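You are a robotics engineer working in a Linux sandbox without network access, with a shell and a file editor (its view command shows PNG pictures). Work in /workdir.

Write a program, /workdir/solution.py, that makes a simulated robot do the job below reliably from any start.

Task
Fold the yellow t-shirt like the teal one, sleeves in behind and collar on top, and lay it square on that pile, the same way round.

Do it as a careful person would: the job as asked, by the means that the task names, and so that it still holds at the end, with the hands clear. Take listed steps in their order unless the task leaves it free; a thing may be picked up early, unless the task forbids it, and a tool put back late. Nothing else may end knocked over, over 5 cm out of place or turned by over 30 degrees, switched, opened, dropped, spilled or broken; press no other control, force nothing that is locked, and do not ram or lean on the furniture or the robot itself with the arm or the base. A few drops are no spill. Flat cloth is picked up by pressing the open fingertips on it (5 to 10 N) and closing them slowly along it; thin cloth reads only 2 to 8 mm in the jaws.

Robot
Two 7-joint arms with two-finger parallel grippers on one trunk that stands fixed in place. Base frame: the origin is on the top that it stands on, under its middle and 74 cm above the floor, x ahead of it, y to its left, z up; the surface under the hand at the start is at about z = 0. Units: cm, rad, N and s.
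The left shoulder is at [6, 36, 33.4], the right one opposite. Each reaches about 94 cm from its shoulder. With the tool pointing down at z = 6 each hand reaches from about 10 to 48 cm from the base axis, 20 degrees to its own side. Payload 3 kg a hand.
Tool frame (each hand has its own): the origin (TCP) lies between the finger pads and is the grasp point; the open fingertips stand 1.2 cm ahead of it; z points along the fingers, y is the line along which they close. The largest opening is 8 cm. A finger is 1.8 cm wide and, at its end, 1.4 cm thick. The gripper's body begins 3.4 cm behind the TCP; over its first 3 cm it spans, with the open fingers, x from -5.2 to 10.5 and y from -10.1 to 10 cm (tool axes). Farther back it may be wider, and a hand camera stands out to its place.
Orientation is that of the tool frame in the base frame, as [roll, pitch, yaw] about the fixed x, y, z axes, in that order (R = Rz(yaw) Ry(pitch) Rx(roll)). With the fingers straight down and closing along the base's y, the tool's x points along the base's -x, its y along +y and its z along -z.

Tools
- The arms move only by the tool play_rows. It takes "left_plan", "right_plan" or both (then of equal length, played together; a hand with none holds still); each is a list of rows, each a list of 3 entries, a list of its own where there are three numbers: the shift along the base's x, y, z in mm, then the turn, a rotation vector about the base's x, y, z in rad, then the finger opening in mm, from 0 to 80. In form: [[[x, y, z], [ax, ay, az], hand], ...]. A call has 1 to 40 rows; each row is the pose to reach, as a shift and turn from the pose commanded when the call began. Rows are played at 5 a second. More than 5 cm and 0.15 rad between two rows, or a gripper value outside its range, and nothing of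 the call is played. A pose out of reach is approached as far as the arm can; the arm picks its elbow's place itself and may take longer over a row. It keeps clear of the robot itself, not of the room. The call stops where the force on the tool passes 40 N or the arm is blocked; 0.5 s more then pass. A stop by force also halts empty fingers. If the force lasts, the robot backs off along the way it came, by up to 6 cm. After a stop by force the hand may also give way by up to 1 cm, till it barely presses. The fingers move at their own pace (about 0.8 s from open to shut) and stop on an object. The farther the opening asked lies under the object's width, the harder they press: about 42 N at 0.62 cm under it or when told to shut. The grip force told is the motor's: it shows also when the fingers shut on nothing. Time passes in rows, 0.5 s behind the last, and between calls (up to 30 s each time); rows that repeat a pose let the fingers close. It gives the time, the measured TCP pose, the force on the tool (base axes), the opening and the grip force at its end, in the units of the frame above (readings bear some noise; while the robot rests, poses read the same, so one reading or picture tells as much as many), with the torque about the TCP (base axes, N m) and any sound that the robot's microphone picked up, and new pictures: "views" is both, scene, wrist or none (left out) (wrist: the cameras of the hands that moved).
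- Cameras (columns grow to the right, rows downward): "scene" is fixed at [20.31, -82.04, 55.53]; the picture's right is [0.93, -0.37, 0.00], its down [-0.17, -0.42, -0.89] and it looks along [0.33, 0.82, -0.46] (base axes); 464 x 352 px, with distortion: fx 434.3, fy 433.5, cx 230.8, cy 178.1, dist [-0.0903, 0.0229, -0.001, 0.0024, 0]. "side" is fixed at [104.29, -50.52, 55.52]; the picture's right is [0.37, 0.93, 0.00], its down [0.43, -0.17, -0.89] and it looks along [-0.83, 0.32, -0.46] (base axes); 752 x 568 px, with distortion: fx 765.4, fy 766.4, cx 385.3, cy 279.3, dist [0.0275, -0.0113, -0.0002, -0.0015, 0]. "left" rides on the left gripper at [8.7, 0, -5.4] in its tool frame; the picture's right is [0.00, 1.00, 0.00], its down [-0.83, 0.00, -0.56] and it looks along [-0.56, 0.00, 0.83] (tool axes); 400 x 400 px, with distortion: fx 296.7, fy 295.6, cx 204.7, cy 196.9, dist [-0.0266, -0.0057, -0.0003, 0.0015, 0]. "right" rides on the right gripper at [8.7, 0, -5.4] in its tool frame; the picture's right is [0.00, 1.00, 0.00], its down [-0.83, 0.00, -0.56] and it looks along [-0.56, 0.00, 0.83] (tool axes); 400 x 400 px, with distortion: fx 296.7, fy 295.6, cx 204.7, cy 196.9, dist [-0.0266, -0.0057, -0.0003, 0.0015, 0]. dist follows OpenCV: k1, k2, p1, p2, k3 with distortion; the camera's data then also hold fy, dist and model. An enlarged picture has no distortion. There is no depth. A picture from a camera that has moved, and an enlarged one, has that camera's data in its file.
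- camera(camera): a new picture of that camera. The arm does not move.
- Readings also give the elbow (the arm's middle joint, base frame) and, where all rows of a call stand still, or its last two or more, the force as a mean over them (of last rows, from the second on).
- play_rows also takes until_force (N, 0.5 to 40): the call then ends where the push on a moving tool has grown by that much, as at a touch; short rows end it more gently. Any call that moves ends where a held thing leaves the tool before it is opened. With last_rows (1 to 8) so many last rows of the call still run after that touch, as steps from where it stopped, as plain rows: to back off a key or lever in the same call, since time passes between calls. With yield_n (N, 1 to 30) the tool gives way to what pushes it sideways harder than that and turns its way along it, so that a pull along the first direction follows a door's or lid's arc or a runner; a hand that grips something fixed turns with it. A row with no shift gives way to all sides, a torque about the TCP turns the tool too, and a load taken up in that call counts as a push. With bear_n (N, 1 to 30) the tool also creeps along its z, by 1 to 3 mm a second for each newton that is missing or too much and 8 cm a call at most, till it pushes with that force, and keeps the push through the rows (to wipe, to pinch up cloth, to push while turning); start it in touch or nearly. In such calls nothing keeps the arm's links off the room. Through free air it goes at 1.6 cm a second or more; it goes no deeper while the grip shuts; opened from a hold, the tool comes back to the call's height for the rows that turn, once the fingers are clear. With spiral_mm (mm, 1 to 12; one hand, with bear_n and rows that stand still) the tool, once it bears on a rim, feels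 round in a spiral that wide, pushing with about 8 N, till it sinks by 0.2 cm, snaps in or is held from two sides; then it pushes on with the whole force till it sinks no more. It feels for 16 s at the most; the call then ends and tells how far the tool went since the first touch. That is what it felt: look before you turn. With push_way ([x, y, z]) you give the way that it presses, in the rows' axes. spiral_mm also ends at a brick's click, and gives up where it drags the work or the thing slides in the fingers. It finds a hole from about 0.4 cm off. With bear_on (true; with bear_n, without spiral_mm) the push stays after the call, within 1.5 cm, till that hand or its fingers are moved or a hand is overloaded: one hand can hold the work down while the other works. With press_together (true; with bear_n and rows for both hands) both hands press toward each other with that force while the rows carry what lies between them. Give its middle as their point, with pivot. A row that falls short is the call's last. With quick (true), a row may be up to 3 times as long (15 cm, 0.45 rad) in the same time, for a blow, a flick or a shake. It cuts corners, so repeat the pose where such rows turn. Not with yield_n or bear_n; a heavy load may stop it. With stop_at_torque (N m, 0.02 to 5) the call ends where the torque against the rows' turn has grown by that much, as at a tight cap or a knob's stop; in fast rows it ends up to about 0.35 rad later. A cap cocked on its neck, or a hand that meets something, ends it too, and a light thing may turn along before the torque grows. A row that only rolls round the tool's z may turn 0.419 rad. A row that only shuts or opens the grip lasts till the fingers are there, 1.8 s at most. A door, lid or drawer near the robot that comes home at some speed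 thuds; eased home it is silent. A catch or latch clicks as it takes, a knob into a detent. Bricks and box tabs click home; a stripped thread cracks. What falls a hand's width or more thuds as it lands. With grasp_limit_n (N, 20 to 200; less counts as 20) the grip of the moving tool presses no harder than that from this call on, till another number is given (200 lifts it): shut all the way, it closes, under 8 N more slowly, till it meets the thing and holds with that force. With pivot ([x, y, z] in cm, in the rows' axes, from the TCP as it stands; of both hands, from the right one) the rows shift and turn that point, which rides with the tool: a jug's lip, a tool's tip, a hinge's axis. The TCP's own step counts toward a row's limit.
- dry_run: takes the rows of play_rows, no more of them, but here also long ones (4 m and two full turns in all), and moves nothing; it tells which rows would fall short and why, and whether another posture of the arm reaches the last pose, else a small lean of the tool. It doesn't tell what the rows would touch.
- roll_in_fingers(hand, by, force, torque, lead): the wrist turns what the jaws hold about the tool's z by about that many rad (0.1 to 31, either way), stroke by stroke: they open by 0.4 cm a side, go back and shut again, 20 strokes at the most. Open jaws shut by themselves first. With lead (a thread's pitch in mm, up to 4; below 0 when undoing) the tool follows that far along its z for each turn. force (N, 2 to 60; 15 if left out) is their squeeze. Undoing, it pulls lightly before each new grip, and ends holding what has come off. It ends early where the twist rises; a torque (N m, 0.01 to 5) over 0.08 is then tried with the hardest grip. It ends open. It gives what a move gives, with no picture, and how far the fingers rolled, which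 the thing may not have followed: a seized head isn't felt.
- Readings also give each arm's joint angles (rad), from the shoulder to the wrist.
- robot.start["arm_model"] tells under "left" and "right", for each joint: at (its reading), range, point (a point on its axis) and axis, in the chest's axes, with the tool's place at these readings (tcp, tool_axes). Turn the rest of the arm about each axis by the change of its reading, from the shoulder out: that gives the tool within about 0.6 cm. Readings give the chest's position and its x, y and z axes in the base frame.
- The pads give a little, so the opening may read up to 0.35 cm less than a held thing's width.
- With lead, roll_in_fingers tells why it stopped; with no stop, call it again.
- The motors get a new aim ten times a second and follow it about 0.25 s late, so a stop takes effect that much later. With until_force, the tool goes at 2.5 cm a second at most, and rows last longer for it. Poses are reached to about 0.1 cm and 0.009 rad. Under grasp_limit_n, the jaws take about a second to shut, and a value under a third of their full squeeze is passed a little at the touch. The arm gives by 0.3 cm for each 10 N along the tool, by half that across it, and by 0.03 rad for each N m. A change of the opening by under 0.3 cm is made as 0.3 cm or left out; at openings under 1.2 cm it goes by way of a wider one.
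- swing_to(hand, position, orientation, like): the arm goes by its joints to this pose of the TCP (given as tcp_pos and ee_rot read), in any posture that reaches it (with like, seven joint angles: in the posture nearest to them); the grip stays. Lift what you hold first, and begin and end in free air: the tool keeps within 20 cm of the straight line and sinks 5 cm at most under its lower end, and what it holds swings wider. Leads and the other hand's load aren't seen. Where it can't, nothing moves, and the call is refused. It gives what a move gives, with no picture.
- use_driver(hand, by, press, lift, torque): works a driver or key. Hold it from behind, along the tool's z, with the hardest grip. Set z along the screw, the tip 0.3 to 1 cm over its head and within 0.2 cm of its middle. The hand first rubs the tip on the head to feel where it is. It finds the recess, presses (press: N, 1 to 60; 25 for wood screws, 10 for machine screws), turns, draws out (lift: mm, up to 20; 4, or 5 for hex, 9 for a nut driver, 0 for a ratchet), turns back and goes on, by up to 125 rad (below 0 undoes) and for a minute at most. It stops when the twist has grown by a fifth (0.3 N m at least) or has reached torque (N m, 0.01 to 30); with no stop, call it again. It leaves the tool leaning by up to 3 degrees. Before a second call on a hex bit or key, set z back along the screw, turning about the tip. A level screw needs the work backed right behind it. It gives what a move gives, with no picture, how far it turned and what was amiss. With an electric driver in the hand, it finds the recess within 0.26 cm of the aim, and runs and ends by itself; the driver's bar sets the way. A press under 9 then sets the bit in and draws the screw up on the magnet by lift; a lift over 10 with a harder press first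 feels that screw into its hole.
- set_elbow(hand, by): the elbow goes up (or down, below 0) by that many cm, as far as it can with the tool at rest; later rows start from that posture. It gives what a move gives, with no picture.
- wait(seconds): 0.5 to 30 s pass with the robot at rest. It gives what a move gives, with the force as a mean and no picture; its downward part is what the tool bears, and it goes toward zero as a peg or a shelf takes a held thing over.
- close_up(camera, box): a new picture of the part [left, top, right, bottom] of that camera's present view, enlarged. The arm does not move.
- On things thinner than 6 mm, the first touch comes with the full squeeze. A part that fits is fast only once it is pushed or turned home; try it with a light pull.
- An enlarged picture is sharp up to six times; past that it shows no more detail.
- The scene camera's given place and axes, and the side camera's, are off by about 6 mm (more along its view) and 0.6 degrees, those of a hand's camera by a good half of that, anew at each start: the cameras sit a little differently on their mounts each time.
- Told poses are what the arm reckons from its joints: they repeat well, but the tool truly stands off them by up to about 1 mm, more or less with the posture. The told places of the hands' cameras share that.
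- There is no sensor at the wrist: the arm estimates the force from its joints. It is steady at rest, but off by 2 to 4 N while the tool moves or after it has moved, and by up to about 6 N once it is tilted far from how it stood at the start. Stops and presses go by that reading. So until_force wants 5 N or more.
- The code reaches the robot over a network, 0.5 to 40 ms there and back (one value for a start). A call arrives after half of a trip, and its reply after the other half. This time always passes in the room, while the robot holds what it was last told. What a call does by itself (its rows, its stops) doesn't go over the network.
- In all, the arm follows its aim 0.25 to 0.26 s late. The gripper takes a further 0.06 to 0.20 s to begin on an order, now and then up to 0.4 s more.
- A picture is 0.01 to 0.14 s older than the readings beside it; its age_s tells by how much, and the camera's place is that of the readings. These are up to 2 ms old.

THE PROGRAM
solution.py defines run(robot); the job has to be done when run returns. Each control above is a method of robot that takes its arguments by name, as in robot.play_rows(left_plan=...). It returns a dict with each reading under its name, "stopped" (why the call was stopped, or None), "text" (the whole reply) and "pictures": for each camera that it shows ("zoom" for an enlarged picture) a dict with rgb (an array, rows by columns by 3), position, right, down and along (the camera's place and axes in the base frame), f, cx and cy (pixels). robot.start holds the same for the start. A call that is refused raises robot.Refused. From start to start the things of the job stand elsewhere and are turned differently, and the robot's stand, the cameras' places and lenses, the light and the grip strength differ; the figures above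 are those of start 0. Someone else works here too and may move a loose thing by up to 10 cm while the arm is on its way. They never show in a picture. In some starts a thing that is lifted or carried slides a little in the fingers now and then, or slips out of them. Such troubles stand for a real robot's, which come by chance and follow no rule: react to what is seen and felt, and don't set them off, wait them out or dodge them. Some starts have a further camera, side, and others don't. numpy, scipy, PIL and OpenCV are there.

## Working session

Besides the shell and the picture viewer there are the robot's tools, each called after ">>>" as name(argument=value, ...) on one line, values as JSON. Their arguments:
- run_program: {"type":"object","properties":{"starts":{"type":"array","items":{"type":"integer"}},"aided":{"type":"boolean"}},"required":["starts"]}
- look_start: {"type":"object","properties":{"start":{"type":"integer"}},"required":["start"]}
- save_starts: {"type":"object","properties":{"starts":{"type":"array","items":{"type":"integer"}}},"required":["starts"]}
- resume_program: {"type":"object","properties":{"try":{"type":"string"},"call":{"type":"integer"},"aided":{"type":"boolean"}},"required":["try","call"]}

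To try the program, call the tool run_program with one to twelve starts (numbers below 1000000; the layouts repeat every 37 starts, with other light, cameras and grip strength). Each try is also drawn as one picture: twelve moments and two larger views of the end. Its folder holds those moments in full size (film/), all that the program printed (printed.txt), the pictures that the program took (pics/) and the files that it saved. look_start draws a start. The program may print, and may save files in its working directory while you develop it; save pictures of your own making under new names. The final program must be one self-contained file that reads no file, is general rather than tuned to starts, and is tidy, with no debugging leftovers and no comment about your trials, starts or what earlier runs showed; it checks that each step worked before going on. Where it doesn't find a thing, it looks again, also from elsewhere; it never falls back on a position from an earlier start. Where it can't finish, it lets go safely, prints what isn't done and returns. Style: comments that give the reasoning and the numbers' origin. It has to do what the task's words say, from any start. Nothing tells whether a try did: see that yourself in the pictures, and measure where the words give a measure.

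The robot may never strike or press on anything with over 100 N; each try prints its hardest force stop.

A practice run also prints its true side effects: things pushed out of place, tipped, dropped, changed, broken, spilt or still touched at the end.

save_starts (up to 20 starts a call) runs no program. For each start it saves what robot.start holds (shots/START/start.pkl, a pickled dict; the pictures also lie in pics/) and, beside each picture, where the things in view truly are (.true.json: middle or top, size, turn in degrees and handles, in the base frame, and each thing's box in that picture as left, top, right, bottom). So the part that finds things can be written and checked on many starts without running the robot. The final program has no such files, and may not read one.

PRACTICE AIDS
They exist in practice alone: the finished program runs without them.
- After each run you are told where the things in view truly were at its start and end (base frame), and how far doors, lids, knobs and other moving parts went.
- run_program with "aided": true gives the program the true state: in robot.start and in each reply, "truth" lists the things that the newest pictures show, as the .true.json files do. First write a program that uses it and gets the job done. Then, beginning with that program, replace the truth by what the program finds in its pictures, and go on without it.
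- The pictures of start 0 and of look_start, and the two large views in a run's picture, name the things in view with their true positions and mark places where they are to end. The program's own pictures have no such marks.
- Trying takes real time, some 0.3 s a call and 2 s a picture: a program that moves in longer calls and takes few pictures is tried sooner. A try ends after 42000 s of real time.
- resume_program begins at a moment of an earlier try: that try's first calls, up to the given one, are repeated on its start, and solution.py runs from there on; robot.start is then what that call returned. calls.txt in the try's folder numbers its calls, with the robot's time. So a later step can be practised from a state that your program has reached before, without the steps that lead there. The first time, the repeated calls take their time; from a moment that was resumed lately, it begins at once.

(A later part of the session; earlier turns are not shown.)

```bash
cd /workdir && cat dev/b_arms.py dev/c_plan.py
```

```text
def pose(xy, z, yaw, lean=(0, 0), grip=0):
    return np.array([xy[0], xy[1], z, yaw, lean[0], lean[1], grip], float)


def changed(p, z=None, grip=None):
    p = np.array(p, float)
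    p[2] = p[2] if z is None else z
    p[6] = p[6] if grip is None else grip
    return p


def attitude(p):
    tip = np.stack([p[..., 5], -p[..., 4], 0 * p[..., 4]], -1)
    return Rotation.from_rotvec(tip) * Rotation.from_euler('z', p[..., 3]) * Rotation.from_euler('y', np.pi)


def shifted(p, by):
    return p + np.pad(by, (0, 7 - len(by)))


def backed(p, by, grip=None):
    return changed(shifted(p, attitude(p).apply([0, 0, -by])), grip=grip)


def middle_yaw(hand, xy):
    return bearing(xy[..., :2] - BASE[hand]) - SIDE[hand] * 0.785


def camera_pose(at, target, yaw=None):
    d = np.append(target, 0) - at
    yaw = bearing(d) if yaw is None else yaw
    p = pose(at, at[2], yaw, direction(d[:2]) * np.arctan2(length(d[:2]), -d[2]) - CAMERA_SLANT * unit(yaw), 80)
    return shifted(p, -attitude(p).apply(CAMERA_AT))


class Arms:
    def __init__(self, robot):
        self.robot = robot
        self.reading = robot.start
        self.grip = {h: 10 * min(self.width(h), 8.0) for h in HANDS}

    def width(self, hand):
        return self.reading[hand + '_width']

    def now(self, hand):
        place = np.array(self.reading[hand + '_tcp_pos'])
        turn = Rotation.from_euler('xyz', self.reading[hand + '_ee_rot'])
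        z = turn.apply([0, 0, 1])
        lean = direction(z[:2]) * np.arctan2(length(z[:2]), -z[2])
        x = (Rotation.from_rotvec([-lean[1], lean[0], 0]) * turn).apply([-1, 0, 0])
        middle = middle_yaw(hand, place)
        return pose(place, place[2], middle + wrap(bearing(x) - middle), lean, self.grip[hand])

    def steps(self, stops):
        at = {h: self.now(h) for h in HANDS if any(h in stop for stop in stops)}
        steps, ends = [], []
        for stop in stops:
            goal = {h: stop.get(h, at[h]) for h in at}
            count = max(max(5 * length(goal[h][:3] - at[h][:3]) / stop.get('speed', 23), length(goal[h][3:6] - at[h][3:6]) / 0.13) for h in at)
            for t in np.linspace(0, 1, 1 + max(1, int(np.ceil(count - 1e-6))))[1:]:
                steps.append({h: changed(at[h] + t * (goal[h] - at[h]), grip=goal[h][6]) for h in at})
            at = goal
            ends.append(len(steps) - 1)
        return steps, ends

    def plans(self, steps):
        plans = {}
        for hand in steps[0]:
            start, path = self.now(hand), np.array([step[hand] for step in steps])
            turns = (attitude(path) * attitude(start).inv()).as_rotvec()
            for before, turn in zip(turns, turns[1:]):
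                other_way = turn - 2 * np.pi * direction(turn)
                if length(other_way - before) < length(turn - before):
                    turn[:] = other_way
            plans[hand + '_plan'] = [[(10 * (p - start)[:3]).tolist(), turn.tolist(), float(p[6])] for p, turn in zip(path, turns)]
        return plans

    def move(self, *stops, views='none', **options):
        steps, misses = self.steps(stops)[0], 0
        while steps:
            turned = [max(length(step[h][3:6] - steps[0][h][3:6]) for h in step) for step in steps[:40]]
            count = int(np.argmax(np.append(turned, 9) > 2.5))
            self.reading = self.robot.play_rows(**self.plans(steps[:count]), views=views if count == len(steps) else 'none', **options)
            short = re.search(r'as far as the arm can: row (\d+)', self.reading['text'])
            done = int(short[1]) if short else count
            last, steps = steps[done - 1], steps[done:]
            self.grip.update({h: p[6] for h, p in last.items()})
            LOG.call(self, last, done, options)
            misses += bool(short)
            if self.reading['stopped'] or misses > 3 or short and max(length(self.now(h)[:3] - p[:3]) for h, p in last.items()) > 3:
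                return False
            if short and steps:
                steps = self.steps(steps)[0]
        return True

    def first_miss(self, stops):
        steps, ends = self.steps(stops)
        keep = np.union1d(ends, np.linspace(0, len(steps) - 1, 40 - len(stops)).round().astype(int))
        try:
            text = self.robot.dry_run(**self.plans([steps[i] for i in keep]))['text']
        except self.robot.Refused as why:
            LOG('   refused', why)
            return list(steps[0]), len(stops) - 1
        misses = sorted((int(row), hand) for hand, row in re.findall(r'(left|right) hand would fall short: row (\d+)', text))
        if not misses:
            return None
        row, hand = misses[0]
        LOG('   dry', hand, 'stop', int(np.searchsorted(ends, keep[row - 1])), 'of', len(stops), steps[keep[row - 1]][hand][:6].round(1), re.findall(r'\(row \d+: ([^;]*; [^;]*)', text)[:1])
        return [hand], int(np.searchsorted(ends, keep[row - 1]))

    def swing(self, hand, p):
        if length(p[:3] - self.now(hand)[:3]) < 0.5 and length(p[3:6] - self.now(hand)[3:6]) < 0.03:
            return True
        try:
            self.reading = self.robot.swing_to(hand=hand, position=p[:3].tolist(), orientation=attitude(p).as_euler('xyz').tolist(), like=posture(hand, p))
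        except self.robot.Refused as why:
            LOG('   swing refused', hand, p[:6].round(1), why)
            return False
        LOG.call(self, {hand: p}, 'swing', '')
        return not self.reading['stopped']

    def picture(self, camera):
        reply = self.robot.camera(camera=camera)
        LOG.last = reply
        return reply['pictures'][camera]


RADII = np.array([9, 8, 8, 7, 6.5, 6.5, 6, 6, 7, 7, 6, 5, 4, 5.3, 4, 3, 2.5], np.float32)
BODY = np.array([(x, y, -3.4) for x in (-3.2, 3.2) for y in (-10, -5, 0, 5, 10)] + [(10.5, 0, -4)])
FINGERTIPS = np.array([(0, y, 1.2) for y in (-3.3, 0, 3.3)])
TWISTS = (0, -0.5, 0.5, -1.0, 1.0, -1.57, 1.57)
PINCH_LEANS = ((0, 0), (0.12, 0), (0.25, 0), (-0.15, 0), (-0.3, 0), (-0.42, 0), (-0.55, 0))
AIR_LEANS = ((0, 0), (0, 0.3), (0, 0.55), (0, -0.3), (0, -0.55), (-0.3, 0), (0.25, 0))
PARKED = {h: np.array([pose(BASE[h] + 32 * unit(SIDE[h] * out), 42, SIDE[h] * (out - 0.8), grip=80) for out in (0.3, 0.9, 1.4)]) for h in HANDS}
PILE_HALF = np.array([9.45, 11.45])
PILE_TOP = 4.2


def tool_axes(p):
    return attitude(p.reshape(-1, 7)).as_matrix().reshape(*p.shape[:-1], 3, 3)


def links(hand, p):
    x, y, z = np.moveaxis(tool_axes(p), -1, 0)
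    tcp, shoulder = p[..., :3], np.append(BASE[hand], 33.4)
    flange = tcp - 20.7 * z
    out = direction((flange - shoulder) * [1, 1, 0])
    wrist = flange - 8.8 * direction(out - z * (out * z).sum(-1, keepdims=True))
    span, way = length(wrist - shoulder)[..., None], direction(wrist - shoulder)
    along = (32.66 ** 2 - 39.28 ** 2 + span ** 2) / (2 * span)
    up = [0, 0, 1] * (way * out).sum(-1, keepdims=True) - out * way[..., 2:]
    elbow = shoulder + along * way + np.sqrt((32.66 ** 2 - along ** 2).clip(0)) * direction(up)
    spheres = ([shoulder * [1, 1, t] + 0 * tcp for t in (0.25, 0.6, 1)]
               + [shoulder + t * (elbow - shoulder) for t in (0.33, 0.67, 1)]
               + [elbow + t * (wrist - elbow) for t in (0.25, 0.5, 0.75, 1)]
               + [flange, flange + 8 * z] + [tcp - 7 * z + t * y for t in (-6.5, 0, 6.5)] + [tcp - 6 * z + 8 * x, tcp - z])
    return np.stack(spheres, -2).astype(np.float32), span[..., 0]


def posture(hand, p):
    shoulder, elbow, wrist = links(hand, p)[0][[2, 5, 9]]
    out = bearing(wrist - shoulder)
    upper, fore = (np.arctan2(link[:2] @ unit(out), link[2]) for link in (elbow - shoulder, wrist - elbow))
    joints = [-SIDE[hand] * out, upper - 0.255, 0, fore - upper + 0.467, 0, np.pi - 0.212 - fore - p[4:6] @ unit(out), SIDE[hand] * (p[3] - out)]
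    return [float(q) for q in joints]


def gaps(a, b, first=0):
    return (length(a[..., first:, None, :] - b[..., None, first:, :]) - RADII[first:, None] - RADII[first:]).min((-1, -2))


def worry(margin):
    return np.exp(-np.maximum(margin, -8) / 1.2)


def off_box(frame, half, xy):
    beyond = abs(frame.local(xy[..., :2])) - half
    return length(beyond.clip(0)) + beyond.max(-1).clip(max=0)


class Room:
    def __init__(self, ways, edges, pile):
        self.ways, self.edges, self.pile = ways, edges, pile
        self.docks = []

    def with_pile(self, pile):
        return Room(self.ways, self.edges, pile)

    def inside_edge(self, xy):
        return (self.edges - xy @ self.ways.T).min(-1)

    def off_pile(self, xy):
        return off_box(self.pile, PILE_HALF, xy)

    def off_robot(self, xy):
        return np.minimum.reduce([length(xy) - 5.5] + [length(xy - BASE[h]) - 9 for h in HANDS])

    def free(self, xy):
        return np.minimum.reduce([self.inside_edge(xy), self.off_pile(xy), self.off_robot(xy)])

    def footing(self, xy):
        return np.minimum(abs(self.off_pile(xy)) - 0.5, np.minimum(self.inside_edge(xy) - 1, self.off_robot(xy)))

    def height(self, xy):
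        return PILE_TOP * np.clip(0.75 - self.off_pile(xy) / 2, 0, 1)

    def spot(self, xy):
        return np.append(xy, 1.5 + PILE_TOP * (self.off_pile(xy) < 0))

    def over_pile(self, track):
        lift = PILE_TOP * np.clip(2.5 - self.off_pile(track) / 2, 0, 1) * (track[:, 2] < 12)
        return track + np.outer(lift, [0, 0, 1])

    def headroom(self, poses):
        axes = np.swapaxes(tool_axes(poses), -1, -2)
        body, tips = (poses[..., None, :3] + points @ axes for points in (BODY, FINGERTIPS))
        return np.minimum.reduce([body[..., 2].min(-1) - 0.5, np.maximum(body[..., 2] - PILE_TOP, self.off_pile(body) - 0.5).min(-1),
                                  np.maximum(tips[..., 2] - PILE_TOP + 1.5, self.off_pile(tips) - 0.8).min(-1)])

    def arm_cost(self, hand, poses):
        spheres, span = links(hand, poses)
        margins = [1.5 * (span - 22), 1.5 * (71.4 - span), 10 * (2.86 - abs(poses[..., 3] - middle_yaw(hand, poses))),
                   (length(spheres[..., :2]) - RADII).min(-1) - 1.5,
                   (length(spheres[..., 10:, None, :] - spheres[..., None, :3, :]) - RADII[10:, None] - RADII[:3]).min((-1, -2)) + 0.5,
                   length(spheres[..., 10, :] - np.append(BASE[OTHER[hand]], 33.4)) - 18, 3 * self.headroom(poses)]
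        return spheres, worry(np.array(margins)).sum(0)


def choices(hand, track, twists, first_leans, leans):
    yaw = np.unwrap(track[:, 3])[:, None] + twists
    yaw -= 2 * np.pi * np.rint((yaw - middle_yaw(hand, track)[:, None]).mean(0) / (2 * np.pi))
    leans = np.array([first_leans] + [leans] * (len(track) - 1))[:, None]
    poses = np.zeros((*yaw.shape, leans.shape[2], 7))
    poses[..., :track.shape[1]] = track[:, None, None]
    poses[..., 3] = yaw[..., None]
    poses[..., 4:6] += unit(poses[..., 3]) * leans[..., :1] + direction(poses[..., :2] - BASE[hand]) * leans[..., 1:]
    poses[..., :2] -= 1.2 * poses[..., 4:6]
    return poses


class Plan:
    def __init__(self, room, tracks, pinching=HANDS, cost=0.0, note=None, twists=TWISTS[:5], twist_cost=0.15, leans=None):
        self.room, self.moving, self.pinching, self.extra, self.note = room, list(tracks), pinching, cost, note
        self.poses, self.costs, spheres = {}, {}, {}
        for h in HANDS:
            if h in tracks:
                air = leans or AIR_LEANS
                self.poses[h] = choices(h, np.asarray(tracks[h], float), twists, leans or (PINCH_LEANS if h in pinching else air), air)
                liking = twist_cost * np.abs(twists)[:, None] + 0.2 * length(self.poses[h][..., 4:6])
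            else:
                self.poses[h], liking = PARKED[h][None, :, None], 0.02 * np.arange(3)[:, None]
            spheres[h], cost = room.arm_cost(h, self.poses[h])
            if h in tracks and h in pinching:
                above = self.poses[h][0].copy()
                above[..., :3] -= 12 * tool_axes(above)[..., 2]
                cost[0] = np.maximum(cost[0], room.arm_cost(h, above)[1]) + 0.8 * length(above[..., 4:6])
            self.costs[h] = cost + liking
        a, b = (spheres[h].reshape(len(spheres[h]), -1, 3) for h in HANDS)
        apart = np.sqrt(abs((a * a).sum(-1)[:, :, None] + (b * b).sum(-1)[:, None] - 2 * a @ b.transpose(0, 2, 1)))
        apart = apart.reshape(-1, *spheres['left'].shape[1:4], *spheres['right'].shape[1:4])
        self.meeting = worry(((apart - RADII[:, None, None, None]).min(3) - RADII).min(-1))
        self.choose()

    def choose(self):
        total = self.meeting + self.costs['left'][..., None, None] + self.costs['right'][:, None, None]
        each = total.min((2, 4))
        overall = (each.mean(0) + each.max(0)) / 2
        twists = np.unravel_index(overall.argmin(), overall.shape)
        self.cost, self.stops = self.extra + overall.min(), []
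        for k, table in enumerate(total[:, twists[0], :, twists[1]]):
            leans = np.unravel_index(table.argmin(), table.shape)
            self.stops.append({h: self.poses[h][k % len(self.poses[h]), twist, lean] for h, twist, lean in zip(HANDS, twists, leans)})

    def shun(self, hand, poses):
        for p, weight in zip(poses, (0.8, 0.25)):
            d = self.poses[hand] - p
            self.costs[hand] += weight * np.exp(-(length(d[..., :3]) / 3.5) ** 2 - (d[..., 3] / 0.5) ** 2 - (length(d[..., 4:6]) / 0.2) ** 2)
        self.choose()


def reach_cost(points):
    cost = 0
    for hand in HANDS:
        xy, z, other = points[hand][..., :2], points[hand][..., 2], points[OTHER[hand]][..., :2]
        radius, way = length(xy - BASE[hand]), direction(xy - BASE[hand])
        farthest = 11 + np.sqrt(72 ** 2 - (z - 12.7) ** 2)
        cost = cost + worry(radius - 20) + worry(farthest - radius) + worry(length(xy) - 14) + worry(length(xy - BASE[OTHER[hand]]) - 19)
        for thing, gap in ((other, 8), (np.zeros(2), 8)):
            aside = -SIDE[hand] * (way[..., 0] * (thing - xy)[..., 1] - way[..., 1] * (thing - xy)[..., 0])
            cost = cost + worry(np.where(((thing - xy) * way).sum(-1) < 0, aside, length(thing - xy)) / 2 - gap / 2).clip(max=8)
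    return cost
```

```bash
cd /workdir && cat dev/d_shirt.py dev/e_see.py
```

```text
FOLD = 9.1
STRETCH = 0.7
SPREAD = 0.6
GRIP_LINE = FOLD + 1.8
HALF_OUTLINE = np.array([(0, -1.3), (3, -1.1), (4.3, -0.7), (5.15, -0.15), (6.3, -1), (13.8, -4), (19.5, -7.2), (25.1, -11.4),
                         (19.9, -19.1), (16.3, -18), (16.3, -43), (0, -43)])
SHOULDER = np.array([GRIP_LINE, -4.2])
CUFF = np.array([23.2, -11.7])
HEM_CORNER = np.array([15.0, -41.7])
HEM_FOLD = np.array([GRIP_LINE, -41.6])


class Frame:
    def __init__(self, origin, angle, sign=1):
        self.origin, self.angle, self.sign = np.asarray(origin, float), angle, sign
        self.axes = np.array([sign * unit(angle - np.pi / 2), unit(angle)])

    def __call__(self, points):
        points = np.array(points, float)
        points[..., :2] = self.origin + points[..., :2] @ self.axes
        return points

    def local(self, xy):
        return (xy - self.origin) @ self.axes.T


def patch(xs, ys):
    return np.array([(x, y) for x in xs for y in ys], float)


def mirrored(half):
    return np.vstack([half, half[::-1] * [-1, 1]])


def along_edges(polygon, step=0.5):
    walked = np.r_[0, np.cumsum(length(np.diff(polygon, axis=0)))]
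    return np.stack([np.interp(np.linspace(0, walked[-1], int(walked[-1] / step) + 2), walked, c) for c in polygon.T], -1)


def pair(hand, a, b):
    return dict(zip((hand, OTHER[hand]), np.broadcast_arrays(np.asarray(a, float), np.asarray(b, float))))


def either_way(a, b):
    return [(0, pair(hand, a, b)) for hand in HANDS]


def on_table(points):
    return np.c_[points, [1.5] * len(points)][:, None]


def placed(frame, tracks):
    return {h: frame(track) for h, track in tracks.items()}


def facing(tracks):
    return {h: np.c_[tracks[h], bearing(tracks[OTHER[h]] - tracks[h])] for h in HANDS}


def swept(tracks):
    ends = along_edges(np.hstack([track[:, :2] for track in tracks.values()]), 7)
    return np.linspace(ends[:, :2], ends[:, 2:], 7).reshape(-1, 2)


def trail(end, way, hang, drag):
    rows = np.array([(hang + drag, hang + 5), ((hang + drag) / 2 - 1.5, hang / 2 + 1), (5, 6.5), (0, 2.7)])
    return np.c_[end - rows[:, :1] * way, rows[:, 1]]


def side_tracks(drag, chord=SHOULDER[1] - HEM_FOLD[1]):
    return [trail(SHOULDER - [0, down], (1, 0), 35, drag) for down in (0, chord)]


def end_tracks(kind, half, drag):
    y, way, hang = dict(shoulders=(-4.6, 1, 39), hem=(HEM_CORNER[1], -1, 42))[kind]
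    return [trail((x, y), (0, way), hang, drag) for x in (half, -half)]


def arc(start, end, z, end_z):
    start, end = np.asarray(start, float), np.asarray(end, float)
    radius = max(length(end - start) / 2, 2)
    return np.array([(*(start + t * (end - start)), z + t * (end_z - z) + up * radius)
                     for t, up in ((0, 0), (0.17, 0.55), (0.5, 0.85), (0.83, 0.52), (1, 0))])


def corner_hand(room):
    return 'right' if room.pile.axes[0, 1] > 0 else 'left'


def landing(room, xs=(-8.4, 8.4), hang=20):
    rows = np.array([(hang + 9, hang + 5), (hang + 8, hang - 0.5), (8.5, hang / 2 + 1.5), (2.5, 6), (0, 2.7)]) + [-10.3, PILE_TOP]
    if VARIANT['land'] == 'trail':
        rows = trail((0, -10.3), (0, -1), hang, 10)[:, 1:] + [0, PILE_TOP]
    return pair(corner_hand(room), *(room.pile(np.c_[[x] * len(rows), rows]) for x in xs))


def push_plans(room, goal, loaded):
    by = room.pile.local(goal.origin)
    outward = -np.sign(by) * (abs(by) == abs(by).max())
    across = outward[::-1] * [-1, 1]
    bare, plans = room.with_pile(Frame((999, 0), 0)), []
    for hand, stance in itertools.product(HANDS, PUSH_STANCES[:3] if loaded else PUSH_STANCES):
        if max(length(frame.origin - BASE[hand]) for frame in (room.pile, goal)) < 85:
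            lean = (stance.sideways * across - stance.ahead * outward) @ goal.axes
            for aside in [np.sign(stance.sideways)] + ([-2.5, 2.5] if outward[0] and stance.opening else []):
                face = outward * (PILE_HALF + 0.7) + aside * across
                points = [room.pile(face + 2.3 * outward), *np.linspace(room.pile(face), goal(face), 4)]
                track = [pose(point, stance.z, bearing(outward @ goal.axes), lean, stance.opening) for point in points]
                cost = 0.1 * abs(aside) + 0.5 * stance.ahead + (0 if stance.opening else 0.03 * length(by))
                plans.append(Plan(bare, {hand: track}, [hand], cost, twists=(stance.twist,), twist_cost=0, leans=[(0, 0)]))
    return plans


def push_cost(room, goal, loaded=False):
    distance = length(goal.origin - room.pile.origin)
    return min([plan.cost for plan in push_plans(room, goal, loaded)] + [3.5]) + 0.01 * distance if distance > 1 else 0


def way_of(pile, goal):
    return np.linspace(pile(PILE_OUTLINE[::6]), goal(PILE_OUTLINE[::6]), 20).reshape(-1, 2)


def way_is_clear(room, goal):
    way = way_of(room.pile, goal)
    return room.inside_edge(way).min() > -3 and room.off_robot(way).min() > min(1, room.off_robot(room.pile(PILE_OUTLINE)).min() - 1.5)


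def waiting_rooms(room):
    yield room
    for way in (-1, 1):
        goals = (Frame(room.pile([way * x, 0]), room.pile.angle) for x in range(48, 5, -3))
        for goal in goals:
            if way_is_clear(room, goal) and push_cost(room, goal) + push_cost(room.with_pile(goal), room.pile) < 1.1:
                yield room.with_pile(goal)
                break


def find_docks(room, home):
    docks = []
    for by in [(x, 0) for x in range(-33, 19, 3)] + [(0, y) for y in (9, 13, 17, 21)]:
        there = room.with_pile(Frame(home(by), home.angle))
        if way_is_clear(room, there.pile):
            cost = Plan(there, facing(landing(there)), (), twist_cost=0.5).cost
            docks.append((cost + (push_cost(room, there.pile) + push_cost(there, home, loaded=True) if cost < 2.5 else 9), there.pile))
    least = min(cost for cost, _ in docks)
    LOG('docks', [(round(float(cost), 1), home.local(there.origin).round().tolist()) for cost, there in sorted(docks, key=lambda dock: dock[0])[:4]])
    return [(cost - least, dock) for cost, dock in docks if cost < least + 2.5]


def docking_costs(room, packet):
    costs = []
    for cost, dock in room.docks:
        middle, half = Frame((room.pile.origin + dock.origin) / 2, dock.angle), abs(dock.local(room.pile.origin)) / 2
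        costs.append(cost + worry(off_box(middle, PILE_HALF + half, packet).min(-1) - 1.5) + worry(off_box(dock, PILE_HALF, packet).min(-1) - 3.5))
    return np.array(costs)


VARIANT = dict(land='shelf', peel=True)
PILE_OUTLINE = along_edges(mirrored(np.array([(0, 10.3), (3, 10.5), (5, 11.1), (6.6, 9.9), (8.7, 9.1), (9.2, 8), (9, -2), (8.7, -9), (7.7, -10.7), (0, -11.4)])))
Stance = collections.namedtuple('Stance', 'twist ahead sideways z opening')
PUSH_STANCES = [Stance(0, 0.45, 0, 1.75, 80), Stance(0, 0.45, 0.28, 2.05, 0), Stance(0, 0.45, -0.28, 2.05, 0),
                Stance(0, 0, 0, 2.3, 80), Stance(np.pi, 0, 0, 2.3, 80), Stance(np.pi, 0.25, 0, 1.9, 80)]
Lay = collections.namedtuple('Lay', 'tracks bare pinches loose later cost drag sign packet', defaults=((), 0, 0, 1, ()))
Site = collections.namedtuple('Site', 'total cost frame lay')


def cone_lays(hand):
    held = (0, 37, 22)
    tracks = pair(hand, [(0, 4, 51), held, held], [(0, -12, 75), (0, -3, 1.5), (0, 6, 1.5)])
    return [Lay(tracks, patch((-3, 3), (-3, 7)), np.array([(0.0, 2)]), patch((-6, 6), (15, 30)))]


def wide_lays(hand):
    for drag, short, sign in itertools.product((4, 9, 14), (0, 8), (1, -1)):
        rows = np.array([(0, short - 32 - drag, 37), (0, short - 15 - drag / 2, 18), (0, min(short - 4, -1), 6 + max(short - 3, 0)), (0, 0, 2.6)])
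        shoulders = np.array([(20.4, short - 12.9), (1.6, short - 27.8)])
        top = np.array([(17, -21), (10, -27), (-13, -30), (-14, -21), (-8, -12), (8, -12)]) + [0, short]
        yield Lay(pair(hand, rows + [23, 0, 0], rows - [23, 0, 0]), np.array([(-23.0, 0), (-17, -6), (17, -6)]), shoulders, top,
                  [either_way(*on_table(shoulders))], 0.06 * (14 - drag) + 0.07 * short, drag, sign)


def side_lays(hand, room):
    far = np.array([CUFF, HEM_CORNER, SHOULDER]) * [-1, 1]
    flap = pair(hand, *(arc(p, (-2 * FOLD - p[0], p[1]), 1.5, 3)[::2] for p in far[:2]))
    half = either_way(*(arc((x, -41.9), (x, -6), 1.5, 4)[[0, 2, 3, 4]] for x in (8.3, -8.3)))
    for drag, sign in itertools.product((4, 9, 14), (1, -1)):
        corners = pair(corner_hand(room), *on_table([(sign * 8.5, -21), (-sign * 8.5, -21)]))
        yield Lay(pair(hand, *side_tracks(drag)), patch((-FOLD, 0, FOLD), np.linspace(-43, 0, 9)), far, patch([-16.3], np.linspace(-43, -5, 6)),
                  [[(0, flap)], half, [(0, corners)]], 0.06 * (14 - drag), drag, sign, along_edges(mirrored(np.array([(0, 0), (9.5, 0), (9.5, -22.5), (0, -22.5)])), 7))


def end_lays(hand, kind, side_sites):
    grips = np.array([SHOULDER, HEM_FOLD])
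    least = min(site.total for site in side_sites.values())
    later = [[(site.total - least, pair(h, *on_table(grips) * [-sign, 1, 1])) for (h, sign), site in side_sites.items()]]
    if kind == 'shoulders':
        later.append(either_way(*on_table([HEM_CORNER, HEM_CORNER * [-1, 1]])))
    for drag in (3, 7, 11):
        yield Lay(pair(hand, *end_tracks(kind, 12 if kind == 'shoulders' else 15, drag)), patch((-8, 0, 8), np.linspace(-38, -8, 6)),
                  mirrored(np.array([SHOULDER, HALF_OUTLINE[10]])), mirrored(np.array([(16.3, -30), (18, -18), (18, -6), (5, 0)])), later, 0.08 * (11 - drag), drag)


def find_sites(room, lays, count):
    spots = patch(np.arange(8, 66, 2.0), np.arange(-44, 45, 2.0))
    spots = spots[room.free(spots) > 1]
    found = []
    for lay, angle in itertools.product(lays, np.radians(np.arange(0, 360, 10))):
        turned = Frame((0, 0), angle, lay.sign)
        if direction(turned(lay.tracks['left'][-1] - lay.tracks['right'][-1])[:2])[1] < -0.45:
            continue
        origins = spots - turned(lay.bare.mean(0))
        cost = lay.cost + worry(room.free(origins[:, None] + turned(lay.bare)).min(1) - 0.5)
        origins, cost = np.c_[origins, 0 * cost][cost < 5, None], cost[cost < 5]
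        if not len(cost):
            continue
        at = lambda points: origins[..., :2] + turned(points)
        cost += (worry(room.footing(at(lay.pinches)) - 1.5).clip(max=3) + 0.6 * (room.off_pile(at(lay.pinches)) < 0)).sum(1)
        cost += 1.5 * (1 - np.clip(room.free(at(lay.loose)) / 4 + 0.5, 0, 1)).mean(1)
        cost += worry(room.off_robot(at(swept(lay.tracks))).min(1) - 1)
        if len(lay.packet):
            cost += docking_costs(room, at(lay.packet)).min(0)
        ends = at([track[-1, :2] for track in lay.tracks.values()])
        cost += worry(room.inside_edge(ends).min(1) / 2 + 2) + worry(room.off_pile(ends).min(1) - 3).clip(max=1.5)
        reach = lambda tracks: reach_cost({h: origins + turned(track) for h, track in tracks.items()}).max(1) / 2
        total = cost + reach(lay.tracks) + sum(np.min([extra + reach(tracks) for extra, tracks in step], 0) for step in lay.later)
        found += [Site(total[i], cost[i], Frame(origins[i, 0, :2], angle, lay.sign), lay) for i in np.argsort(total)[:5:2]]
    rated = []
    for _, cost, frame, lay in sorted(found, key=lambda site: site.total)[:count]:
        arms = lambda tracks, pinching=HANDS: Plan(room, facing(placed(frame, tracks)), pinching, twists=TWISTS[:3]).cost
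        cost += sum(min(extra + arms(tracks) for extra, tracks in step) for step in lay.later)
        rated.append(Site(cost + arms(lay.tracks, ()), cost, frame, lay))
    return sorted(rated, key=lambda site: site.total)


def is_print(rgb, saturation=0.3):
    h, s, v = hsv(rgb)
    return ((h < 20) | (h > 345) | ((h > 74) & (h < 150))) & (s > saturation) & (v > 0.1)


def is_shirt(rgb):
    return is_yellow(rgb) | is_print(rgb, 0.55)


def unhidden(pic):
    v, u = np.indices(pic['rgb'].shape[:2])
    return ((v - pic['cy']) / pic['f'] < 0.24) | (abs(u - pic['cx']) / pic['f'] < 0.3)


def signed_distance(mask):
    return np.where(mask, ndimage.distance_transform_edt(mask) - 0.5, 0.5 - ndimage.distance_transform_edt(~mask))


class Shape:
    def __init__(self, pics, centre, z, test=is_shirt):
        self.grid = grid = Grid(centre, 45, 0.25)
        self.pics, self.z = pics, z(grid.xy) if callable(z) else np.full((grid.n, grid.n), z)
        depths = []
        for pic in pics:
            vote = grid.sample(pic, np.where(test(pic['rgb']), 1, -1) * unhidden(pic), self.z)
            seen = abs(vote) > 1e-3
            if (vote > 0).any():
                nearest = ndimage.distance_transform_edt(~seen, return_distances=False, return_indices=True)
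                blob = ndimage.binary_fill_holes(ndimage.binary_opening(vote[tuple(nearest)] > 0, iterations=2))
                depths.append(np.where(ndimage.binary_closing(seen), signed_distance(blob) * grid.step, np.nan))
        low, high = (how.reduce(depths + [np.full_like(self.z, np.nan)]) for how in (np.fmin, np.fmax))
        both = np.nan_to_num(low + np.minimum(high - low, 0.8) / 2, nan=-1)
        self.mask = ndimage.binary_fill_holes(largest(ndimage.gaussian_filter(both, 1) > 0))
        self.points = grid.xy[self.mask]
        self.area = len(self.points) * grid.step ** 2
        self.depth = signed_distance(self.mask) * grid.step
        self.printed = ((self.depth > 2) & (sum(grid.sample(p, is_print(p['rgb']), self.z) for p in pics) > 0.5)).sum() * grid.step ** 2
        self.outline = np.zeros((0, 2))
        if self.area:
            ring = max(cv2.findContours(self.mask.astype(np.uint8), cv2.RETR_EXTERNAL, cv2.CHAIN_APPROX_NONE)[0], key=len)
            ring = ndimage.gaussian_filter1d(grid.origin + grid.step * ring[:, 0, ::-1], 1.0, axis=0, mode='wrap')
            self.outline = along_edges(ring if cv2.contourArea(ring.astype(np.float32), True) > 0 else ring[::-1], 0.25)

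    def inside(self, xy):
        return self.grid.read(self.depth, np.asarray(xy, float))

    def raised(self, xy):
        return np.concatenate([xy, self.grid.read(self.z, xy)[..., None]], -1)

    def extent(self, frame, axis, ats, way):
        local = frame.local(self.points)
        return np.array([way * (way * local[abs(local[:, 1 - axis] - at) < 0.4, axis]).max(initial=-99) for at in ats])

    def tip(self, near, way, reach, room, inset=1.15):
        points = self.grid.xy[(self.depth > inset) & (length(self.grid.xy - near) < reach)]
        points = points[room.footing(points) > 1]
        return points[np.argmax(points @ way)] if len(points) else None

    def change(self, pic, spot):
        near = Grid(spot, 7, 0.5)
        rows = np.indices(pic['rgb'].shape[:2])[0]
        vote = near.sample(pic, np.where(is_shirt(pic['rgb']), 1, -1) * ((rows - pic['cy']) / pic['f'] < 0.22), self.raised(near.xy)[..., 2])
        depth = self.inside(near.xy)
        gone, come = (((sign * depth > 1.5) & (sign * vote < -0.5)).mean() for sign in (1, -1))
        LOG('   still', gone, come)
        return max(gone, come / 2)

    def lobes(self):
        core = self.depth > min(4.5, 0.8 * self.depth.max())
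        beyond, nearest = ndimage.distance_transform_edt(~core, return_indices=True)
        beyond = beyond * self.grid.step * (self.depth > 1.1)
        found = []
        for _ in range(6):
            index = np.unravel_index(beyond.argmax(), beyond.shape)
            spot = self.grid.xy[index]
            found.append((beyond[index], spot, bearing(self.grid.xy[tuple(nearest[:, index[0], index[1]])] - spot)))
            beyond[length(self.grid.xy - spot) < 6] = 0
        return found

    def corners(self):
        ring, found = self.outline, []
        arm = np.arange(6, 45)
        for i in range(len(ring)):
            lines = []
            for part in (ring[(i + arm) % len(ring)], ring[(i - arm) % len(ring)]):
                middle = part.mean(0)
                spread, axes = np.linalg.eigh(np.cov((part - middle).T))
                lines.append((middle, axes[:, 1] * np.sign(axes[:, 1] @ (middle - ring[i])), np.sqrt(abs(spread[0]))))
            (p, u, rough_u), (q, v, rough_v) = lines
            angle = np.arccos(np.clip(u @ v, -1, 1))
            if not 0.95 < angle < 2.0 or self.inside(ring[i] + 3 * (u + v)) < 1:
                continue
            apex = p + u * np.linalg.solve(np.c_[u, -v], q - p)[0]
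            found.append(Corner(rough_u + rough_v + 0.3 * length(apex - ring[i]) + 0.6 * abs(angle - 1.5), apex, (u, v)))
        best = []
        for corner in sorted(found, key=lambda c: c.flaw):
            if all(length(corner.apex - other.apex) > 6 for other in best):
                best.append(corner)
        return best


Corner = collections.namedtuple('Corner', 'flaw apex edges')
OUTLINE = along_edges(mirrored(HALF_OUTLINE), 0.6)
FLAT_SIDE = OUTLINE[OUTLINE[:, 0] > -6.5]
TOP_EDGE = FLAT_SIDE[(FLAT_SIDE[:, 1] > -8) | (FLAT_SIDE[:, 0] > 19)]
COLLAR = OUTLINE[(abs(OUTLINE[:, 0]) < 8.3) & (OUTLINE[:, 1] > -5)]
NECKLINE = along_edges(np.array([(-2, -6.8), (0, -7.2), (2, -6.8), (3.7, -5.7), (5, -4)]), 0.3)


def misfit(misses):
    return float(np.sqrt(np.mean(np.minimum(np.square(misses), 1.44))))


def fit(shape, points, frame):
    def misses(p):
        depth = shape.inside(Frame(p[:2], p[2] / 20, frame.sign)(points))
        return depth - np.clip(np.median(depth), -0.7, 0.7)
    found = optimize.least_squares(misses, [*frame.origin, 20 * frame.angle], loss='cauchy', f_scale=0.6, max_nfev=40)
    return misfit(found.fun), Frame(found.x[:2], found.x[2] / 20, frame.sign)


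def find_folded(shape):
    middle, _, degrees = cv2.minAreaRect(shape.outline.astype(np.float32))
    return sorted((fit(shape, PILE_OUTLINE, Frame(middle, np.radians(degrees + 90 * k))) for k in range(4)), key=lambda f: f[0])


def find_pile(pics, near):
    shape = Shape(pics, near, PILE_TOP - 0.4, is_teal)
    return find_folded(shape)[0] if shape.area > 300 else (np.inf, None)


def find_tops(shape):
    ring, found = shape.outline, []
    cuff, collar = HALF_OUTLINE[7], HALF_OUTLINE[3]
    for sign in (1, -1):
        other = np.roll(ring, -93 * sign, 0)
        angles = np.pi / 2 + bearing(other - ring) - bearing((collar - cuff) * [sign, 1])
        frames = [Frame(p - Frame((0, 0), a, sign)((cuff + collar) / 2), a, sign) for p, a in zip((ring + other)[::2] / 2, angles[::2])]
        rough = np.minimum(abs(shape.inside([f(TOP_EDGE) for f in frames])), 2.5).mean(1)
        minima = np.flatnonzero(rough == ndimage.minimum_filter1d(rough, 11, mode='wrap'))
        for i in minima[np.argsort(rough[minima])[:3]]:
            flaw, frame = fit(shape, TOP_EDGE, frames[i])
            collar_flaw, own = fit(shape, COLLAR, frame)
            if flaw < 0.37:
                found.append((flaw, frame))
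            elif flaw < 0.56 and collar_flaw < 0.23 and length(own.origin - frame.origin) < 2:
                found.append((flaw, own))
    return sorted(found, key=lambda f: f[0])


def neckline_contrast(shape, frame):
    normal = direction(np.gradient(NECKLINE, axis=0)) @ [[0, 1], [-1, 0]]
    shifts = patch(np.arange(-1.2, 1.3, 0.2), np.arange(-1, 1.1, 0.2))[:, None]
    best = 0
    for pic in shape.pics:
        light = np.log(cv2.GaussianBlur(pic['rgb'].astype(np.float32).sum(-1), (0, 0), 0.6) + 1)
        outer, seam, inner = (cv2.remap(light, *project(pic, shape.raised(frame(NECKLINE + shifts + d * normal))), cv2.INTER_LINEAR) for d in (-0.55, 0, 0.55))
        dark = ndimage.uniform_filter1d(np.minimum(outer, inner) - seam, 5, axis=1)
        best = max(best, np.percentile(dark, 30, axis=1).max())
    return best


def face_up(shape, frame):
    return shape.printed > 1.5 or neckline_contrast(shape, frame) > 0.025


def hem_frame(corner, across, along):
    sign = np.sign(wrap(bearing(across) - bearing(along)))
    turned = Frame((0, 0), bearing(along + unit(bearing(across) - sign * np.pi / 2)), sign)
    return Frame(corner.apex - turned(HALF_OUTLINE[10]), turned.angle, sign)


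def find_flat_sides(shape, corners):
    for corner in corners:
        for across, along in itertools.permutations(corner.edges):
            hem = hem_frame(corner, across, along)
            fits = [fit(shape, COLLAR, Frame(hem([x, 0]), hem.angle, hem.sign)) for x in (-3, 0, 3)]
            for flaw, collar in sorted(fits, key=lambda f: f[0]):
                x, y = hem.local(collar.origin)
                LOG('   flat?', corner.apex, flaw, x, y, wrap(collar.angle - hem.angle)) if abs(x) < 8 and abs(y) < 8 else None
                if flaw < 0.3 and -4 < x < 2.5 and abs(y) < 3 and abs(wrap(collar.angle - hem.angle)) < 0.3:
                    yield flaw + 0.1 * abs(x), collar, hem
                    break


def squared(shape, heading):
    middle, _, degrees = cv2.minAreaRect(shape.outline.astype(np.float32))
    frame = Frame(middle, min(np.radians(degrees + 90 * np.arange(4)), key=lambda a: abs(wrap(a - heading))))
    reach = np.ptp(frame.local(shape.outline)[:, 1]) / 2
    ys = np.linspace(2.5 - reach, reach - 5, 10)
    slope, shift = np.polyfit(ys, (shape.extent(frame, 0, ys, 1) + shape.extent(frame, 0, ys, -1)) / 2, 1)
    return Frame(frame([shift, 0]), frame.angle - np.arctan(slope))
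```

```bash
cd /workdir && cat dev/f_moves.py dev/x14.py
```

```text
Pinch = collections.namedtuple('Pinch', 'opening thickness least further')
AT_SEAM = Pinch(30, 0, 0.14, 0.8)
AT_TIP = Pinch(28, 0.2, 0.14, 0.8)
AT_OPEN_HEM = Pinch(42, 0, 0.32, 1.3)
AT_STRIP = Pinch(40, 0.15, 0.26, 0.3)
AT_PACKET = Pinch(38, 0.5, 0.4, 0.3)


class Setback(Exception):
    pass


class NoWay(Setback):
    pass


class Lost(Exception):
    pass


def at_speed(stops, speed):
    return [dict(stop, speed=speed) for stop in stops]


def spaced(stop, more):
    return {h: shifted(stop[h], more / 2 * direction((stop[h] - stop[OTHER[h]])[:2])) for h in HANDS}


def carried(grips, tracks):
    t = np.array([0.08, 0.35, 0.7, 1])
    start, end = np.array([grips[h] for h in HANDS]), np.array([tracks[h][0] for h in HANDS])
    across = [(left - right)[:2] for left, right in (start, end)]
    turns = [np.pi / 2 + wrap(bearing(d) - np.pi / 2) for d in across]
    half = min(length(start[0] - start[1]), length(across[1])) / 2 * unit(turns[0] + t * (turns[1] - turns[0]))
    middle = (np.outer(1 - t, start.mean(0)) + np.outer(t, end.mean(0)))[:, :2]
    z = np.maximum(end[0, 2] * np.array([0.42, 0.8, 1, 1]), start[:, 2].max())
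    return {h: np.vstack([grips[h], np.c_[middle + SIDE[h] * half, z], tracks[h]]) for h in HANDS}


class Worker:
    def __init__(self, robot):
        self.arms = Arms(robot)
        self.holding = set()
        self.room = None
        self.gains = dict.fromkeys(HANDS, np.ones(3))
        self.empty_pinches = self.alarms = 0
        self.dice = np.random.default_rng(0)

    def move(self, *stops, **options):
        if not self.arms.move(*stops, **options):
            raise Setback(self.arms.reading['stopped'] or 'an arm fell short')
        if any(self.arms.width(h) < 0.08 for h in self.holding):
            raise Setback('the cloth slipped out of the fingers')

    def swing(self, goal):
        todo = list(goal)
        for _ in range(2):
            todo = [h for h in todo if not self.arms.swing(h, goal[h])]
        if todo and len(goal) == 2:
            first, second = todo[0], OTHER[todo[0]]
            if any(self.arms.swing(second, p) for p in PARKED[second]):
                todo = [h for h in (first, second) if not self.arms.swing(h, goal[h])]
        return todo

    def picture(self, hand):
        return balanced(self.arms.picture(hand), self.gains[hand])

    def look(self, target):
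        for ahead, apart in ((15, 27), (22, 32), (12, 38)):
            if not self.swing({h: camera_pose(np.array([0.5 * target[0] + ahead, 0.6 * target[1] + apart * SIDE[h], 56]), target) for h in HANDS}):
                break
        return [self.picture(h) for h in HANDS]

    def watch(self, hand, target, height):
        offsets = np.vstack([[0, 0], *(r * unit(np.arange(6) * np.pi / 3) for r in (11, 22))])
        eyes = np.array([(*(target + offset), height) for offset in offsets for _ in range(5)])
        poses = np.array([camera_pose(eye, target, middle_yaw(hand, target) + 0.9 * (k % 5 - 2)) for k, eye in enumerate(eyes)])
        spheres, cost = self.room.arm_cost(hand, poses)
        theirs = links(OTHER[hand], self.arms.now(OTHER[hand]))[0]
        seen = np.c_[target + np.vstack([[0, 0], 13 * unit(np.arange(6) * np.pi / 3)]), np.zeros(7)]
        sight = np.linspace(eyes[:, None], seen, 8).transpose(1, 0, 2, 3).reshape(len(eyes), -1, 1, 3)
        cost += worry(gaps(spheres, theirs) - 2) + 0.5 * worry((length(sight - theirs) - RADII).min((1, 2)) / 2)
        cost += 0.015 * length(eyes[:, :2] - target) + 0.03 * abs(poses[:, 3] - self.arms.now(hand)[3])
        if not any(self.arms.swing(hand, p) for p in poses[np.argsort(cost)[:8]]):
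            raise NoWay('no way to a place to look from')
        return [self.picture(hand)]

    def first_clash(self, room, stops):
        steps, ends = self.arms.steps(stops)
        poses = {h: np.array([step.get(h, self.arms.now(h)) for step in steps]) for h in HANDS}
        meet = gaps(*(links(h, poses[h])[0] for h in HANDS), first=11) < 0
        for hands, bad in [(HANDS, meet)] + [([h], room.headroom(poses[h]) < 0) for h in steps[0]]:
            if bad[2:].any():
                LOG('   clash', hands, 'stop', int(np.searchsorted(ends, 2 + bad[2:].argmax())))
                return hands, int(np.searchsorted(ends, 2 + bad[2:].argmax()))
        return None

    def ready_poses(self, plan, variety):
        offsets = np.vstack([[0, 0], *(r * unit(np.arange(6) * np.pi / 3) for r in (4, 8))])
        poses, spheres, costs = {}, {}, {}
        for h, first in plan.stops[0].items():
            above = [shifted(backed(first, up), offset) for up in (17, 24) for offset in offsets]
            poses[h] = np.array([self.arms.now(h)] if h in self.holding else above if h in plan.pinching else [first])
            spheres[h], cost = self.room.arm_cost(h, poses[h])
            costs[h] = (cost + worry(links(h, poses[h])[1] - 23) + worry(length(poses[h][:, :2]) - 16)
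                        + 0.03 * length(poses[h][:, :3] - first[:3]) + variety * self.dice.random(len(cost)))
        total = costs['left'][:, None] + costs['right'] + worry((gaps(spheres['left'][:, None], spheres['right']) - 3) / 2)
        return {h: poses[h][k] for h, k in zip(HANDS, np.unravel_index(total.argmin(), total.shape)) if h not in self.holding}

    def approach(self, plans):
        swings = 0
        for attempt in range(60):
            plan = min(plans, key=lambda p: p.cost)
            ready, miss = self.ready_poses(plan, 0.15 * swings), None
            if attempt % 12 == 11 or any(length((self.arms.now(h) - p)[:3]) > 13 or abs((self.arms.now(h) - p)[3]) > 1.1 for h, p in ready.items()):
                swings += 1
                if swings > 8:
                    break
                refused = self.swing(ready)
                miss = refused and (refused, 0)
            stops = [{h: stop[h] for h in plan.moving} for stop in plan.stops]
            hover = {h: backed(p, 9, 55) if h in plan.pinching else p for h, p in stops[0].items()}
            miss = miss or self.first_clash(plan.room, [hover, *stops]) or self.arms.first_miss([hover, *stops])
            if not miss:
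                LOG('plan cost', plan.cost, 'extra', plan.extra, 'tries', attempt, 'swings', swings)
                return plan, hover, stops
            for hand, other_plan in itertools.product(miss[0], plans):
                other_plan.shun(hand, [plan.stops[max(miss[1] - back, 0)][hand] for back in (1, 2)])
        raise NoWay('the arms have no way for the next step')

    def pinch(self, poses, pinches):
        low = {h: changed(p, p[2] + 0.12 + pinches[h].thickness + 0.5 * length(p[4:6]), pinches[h].opening) for h, p in poses.items()}
        shut = {h: changed(p, grip=0) for h, p in low.items()}
        self.move({h: backed(p, 2.0) for h, p in low.items()}, dict(low, speed=6))
        self.arms.move(low, low, shut, shut, bear_n=8, push_way=[0, 0, -1])

    def take(self, shape, plans):
        if not plans:
            raise NoWay('no place to take the cloth to')
        plan, hover, stops = self.approach(plans)
        if plan.pinching:
            self.move(hover, views='wrist')
            change = max(shape.change(balanced(self.arms.reading['pictures'][h], self.gains[h]), stops[0][h][:2]) for h in plan.pinching)
            self.alarms = self.alarms + 1 if change > 0.15 * (1 + self.alarms) else 0
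            if self.alarms:
                raise Setback('the shirt has been moved')
            self.pinch({h: stops[0][h] for h in plan.pinching}, plan.pinching)
            for _ in range(2):
                thin = {h: pinch for h, pinch in plan.pinching.items() if self.arms.width(h) < pinch.least}
                if thin:
                    LOG('REPINCH', list(thin), [self.arms.width(h) for h in thin])
                    self.move({h: backed(self.arms.now(h), 0.8) for h in thin}, {h: backed(self.arms.now(h), 2.5, thin[h].opening) for h in thin})
                    for stop, h in itertools.product(stops if len(plan.moving) == 2 else [], thin):
                        stop[h] = shifted(stop[h], thin[h].further * direction((stop[OTHER[h]] - stop[h])[:2]))
                    self.pinch({h: stops[0][h] for h in thin}, thin)
            self.holding |= set(plan.pinching)
            self.empty_pinches = self.empty_pinches + 1 if any(self.arms.width(h) < 0.14 for h in plan.pinching) else 0
            if self.empty_pinches:
                raise Setback('a pinch caught nothing')
        return stops[1:], plan.note

    def release(self, hands, wipe=(0, 0)):
        self.holding -= set(hands)
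        if hands:
            opened = {h: changed(self.arms.now(h), grip=20 if any(wipe) else 32) for h in hands}
            wiped = {h: changed(shifted(p, wipe), grip=32) for h, p in opened.items()}
            self.arms.move(opened)
            self.arms.move(*[dict(wiped, speed=8)] * any(wipe), {h: backed(p, 4) for h, p in wiped.items()}, {h: backed(p, 12, 80) for h, p in wiped.items()})

    def carry_and_lay(self, stops, feel=0.0, speeds=(23, 22, 11), wipe=(0, 0)):
        if feel:
            self.move(*at_speed(stops[:4], speeds[0]))
            self.arms.move(dict(spaced(stops[4], feel), speed=2.5), until_force=6)
            lacking = length((stops[4]['left'] - stops[4]['right'])[:2]) + feel - length((self.arms.now('left') - self.arms.now('right'))[:2])
            LOG('stretch lacking', lacking)
            stops = [spaced(stop, -max(lacking, 0)) for stop in stops]
        else:
            self.move(*at_speed([*stops[:3], stops[4]], speeds[0]))
        LOG.shot(self.arms, 'HANG', 'scene')
        self.move(*at_speed(stops[5:-1], speeds[1]), *at_speed(stops[-1:], speeds[2]))
        self.release(HANDS, wipe)

    def see_pile(self, pics, near):
        flaw, pile = find_pile(pics, near.origin)
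        LOG('   pile', flaw, pile and (near.local(pile.origin).round(1).tolist(), round(np.degrees(wrap(pile.angle - near.angle)), 1)))
        if flaw < 0.45:
            self.room.pile = Frame(pile.origin, near.angle + wrap(4 * (pile.angle - near.angle)) / 4)
        return flaw < 0.45

    def watch_pile(self, target):
        hand = min(HANDS, key=lambda h: length(target - BASE[h]))
        self.swing({OTHER[hand]: PARKED[OTHER[hand]][0]})
        return self.watch(hand, target, 46)

    def push_pile(self, goal, loaded):
        plan, hover, stops = self.approach(push_plans(self.room, goal, loaded))
        hand, = hover
        beside, touch, *_, end = (stop[hand] for stop in stops)
        LOG('PUSH', hand, self.room.pile.local(goal.origin), 'lean', length(touch[4:6]), 'yaw', wrap(touch[3] - goal.angle), 'at', self.room.pile.local(touch[:2]))
        self.move(hover, {hand: backed(beside, 4)}, {hand: beside, 'speed': 8}, {hand: touch, 'speed': 6})
        self.arms.move({hand: end, 'speed': 9})
        now = self.arms.now(hand)
        self.room.pile = Frame(goal.origin + (now - end)[:2], goal.angle)
        clear = shifted(now, 0.6 * (beside - touch)[:2])
        self.move({hand: clear}, {hand: backed(clear, 12, 80)})

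    def move_bare_pile(self, goal):
        for _ in range(3):
            before = self.room.pile.origin
            if length(before - goal.origin) < 3.5:
                return
            self.push_pile(goal, loaded=False)
            expected = self.room.pile
            self.see_pile(self.watch_pile(expected.origin), expected) or self.see_pile(self.look((before + expected.origin) / 2), expected)
            LOG.truth(LOG.last, 'PUSHED')


class Done(Exception):
    pass


VARIANTS = [dict(land='shelf', peel=True), dict(land='trail', peel=True), dict(land='shelf', peel=False), dict(land='shelf', peel=True)]


class Test(Job):
    def see_shirt(self):
        shape = Job.see_shirt(self)
        if time.time() - LOG.t0 > CAP - dict(open=1500, side=900, strip=600, packet=300).get(self.stage, -600):
            raise Done
        return shape

    def land(self, *a, **k):
        VARIANT.update(VARIANTS[(STARTS.index(START) + self.landings) % 4 if START in STARTS else 0])
        LOG('VARIANT', VARIANT)
        Job.land(self, *a, **k)

    def check_landing(self, shape):
        for camera in ('scene', 'side'):
            try:
                pic = self.arms.robot.camera(camera=camera)['pictures'][camera]
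                u, v = project(pic, np.append(self.room.pile.origin, 4.0))
                r = pic['f'] * 19 / length(np.append(self.room.pile.origin, 4.0) - pic['position'])
                rows, cols = pic['rgb'].shape[:2]
                self.arms.robot.close_up(camera=camera, box=[int(max(u - r, 0)), int(max(v - 0.75 * r, 0)), int(min(u + r, cols)), int(min(v + 0.75 * r, rows))])
            except Exception as e:
                LOG('no', camera, str(e)[:50])
        if self.landings < 2 and time.time() - LOG.t0 < CAP - 1500:
            frame, size, fault = self.misplacement(shape)
            if fault < 3 and face_up(shape, Frame(frame([0, size[1] / 2]), frame.angle)):
                self.land(shape, frame, size, flips=False)
                return True
        return Job.check_landing(self, shape)


def run(robot):
    global TIME, CAP
    CAP = 180 * 60
    TIME = dict(open=999)
    try:
        Test(robot).run()
    except Done:
        LOG('END done')
    except Exception:
        import traceback
        LOG('FAILED', traceback.format_exc()[-900:])


STARTS = [41, 43, 47, 50, 51, 54, 55, 56, 57, 59, 60, 67]
```

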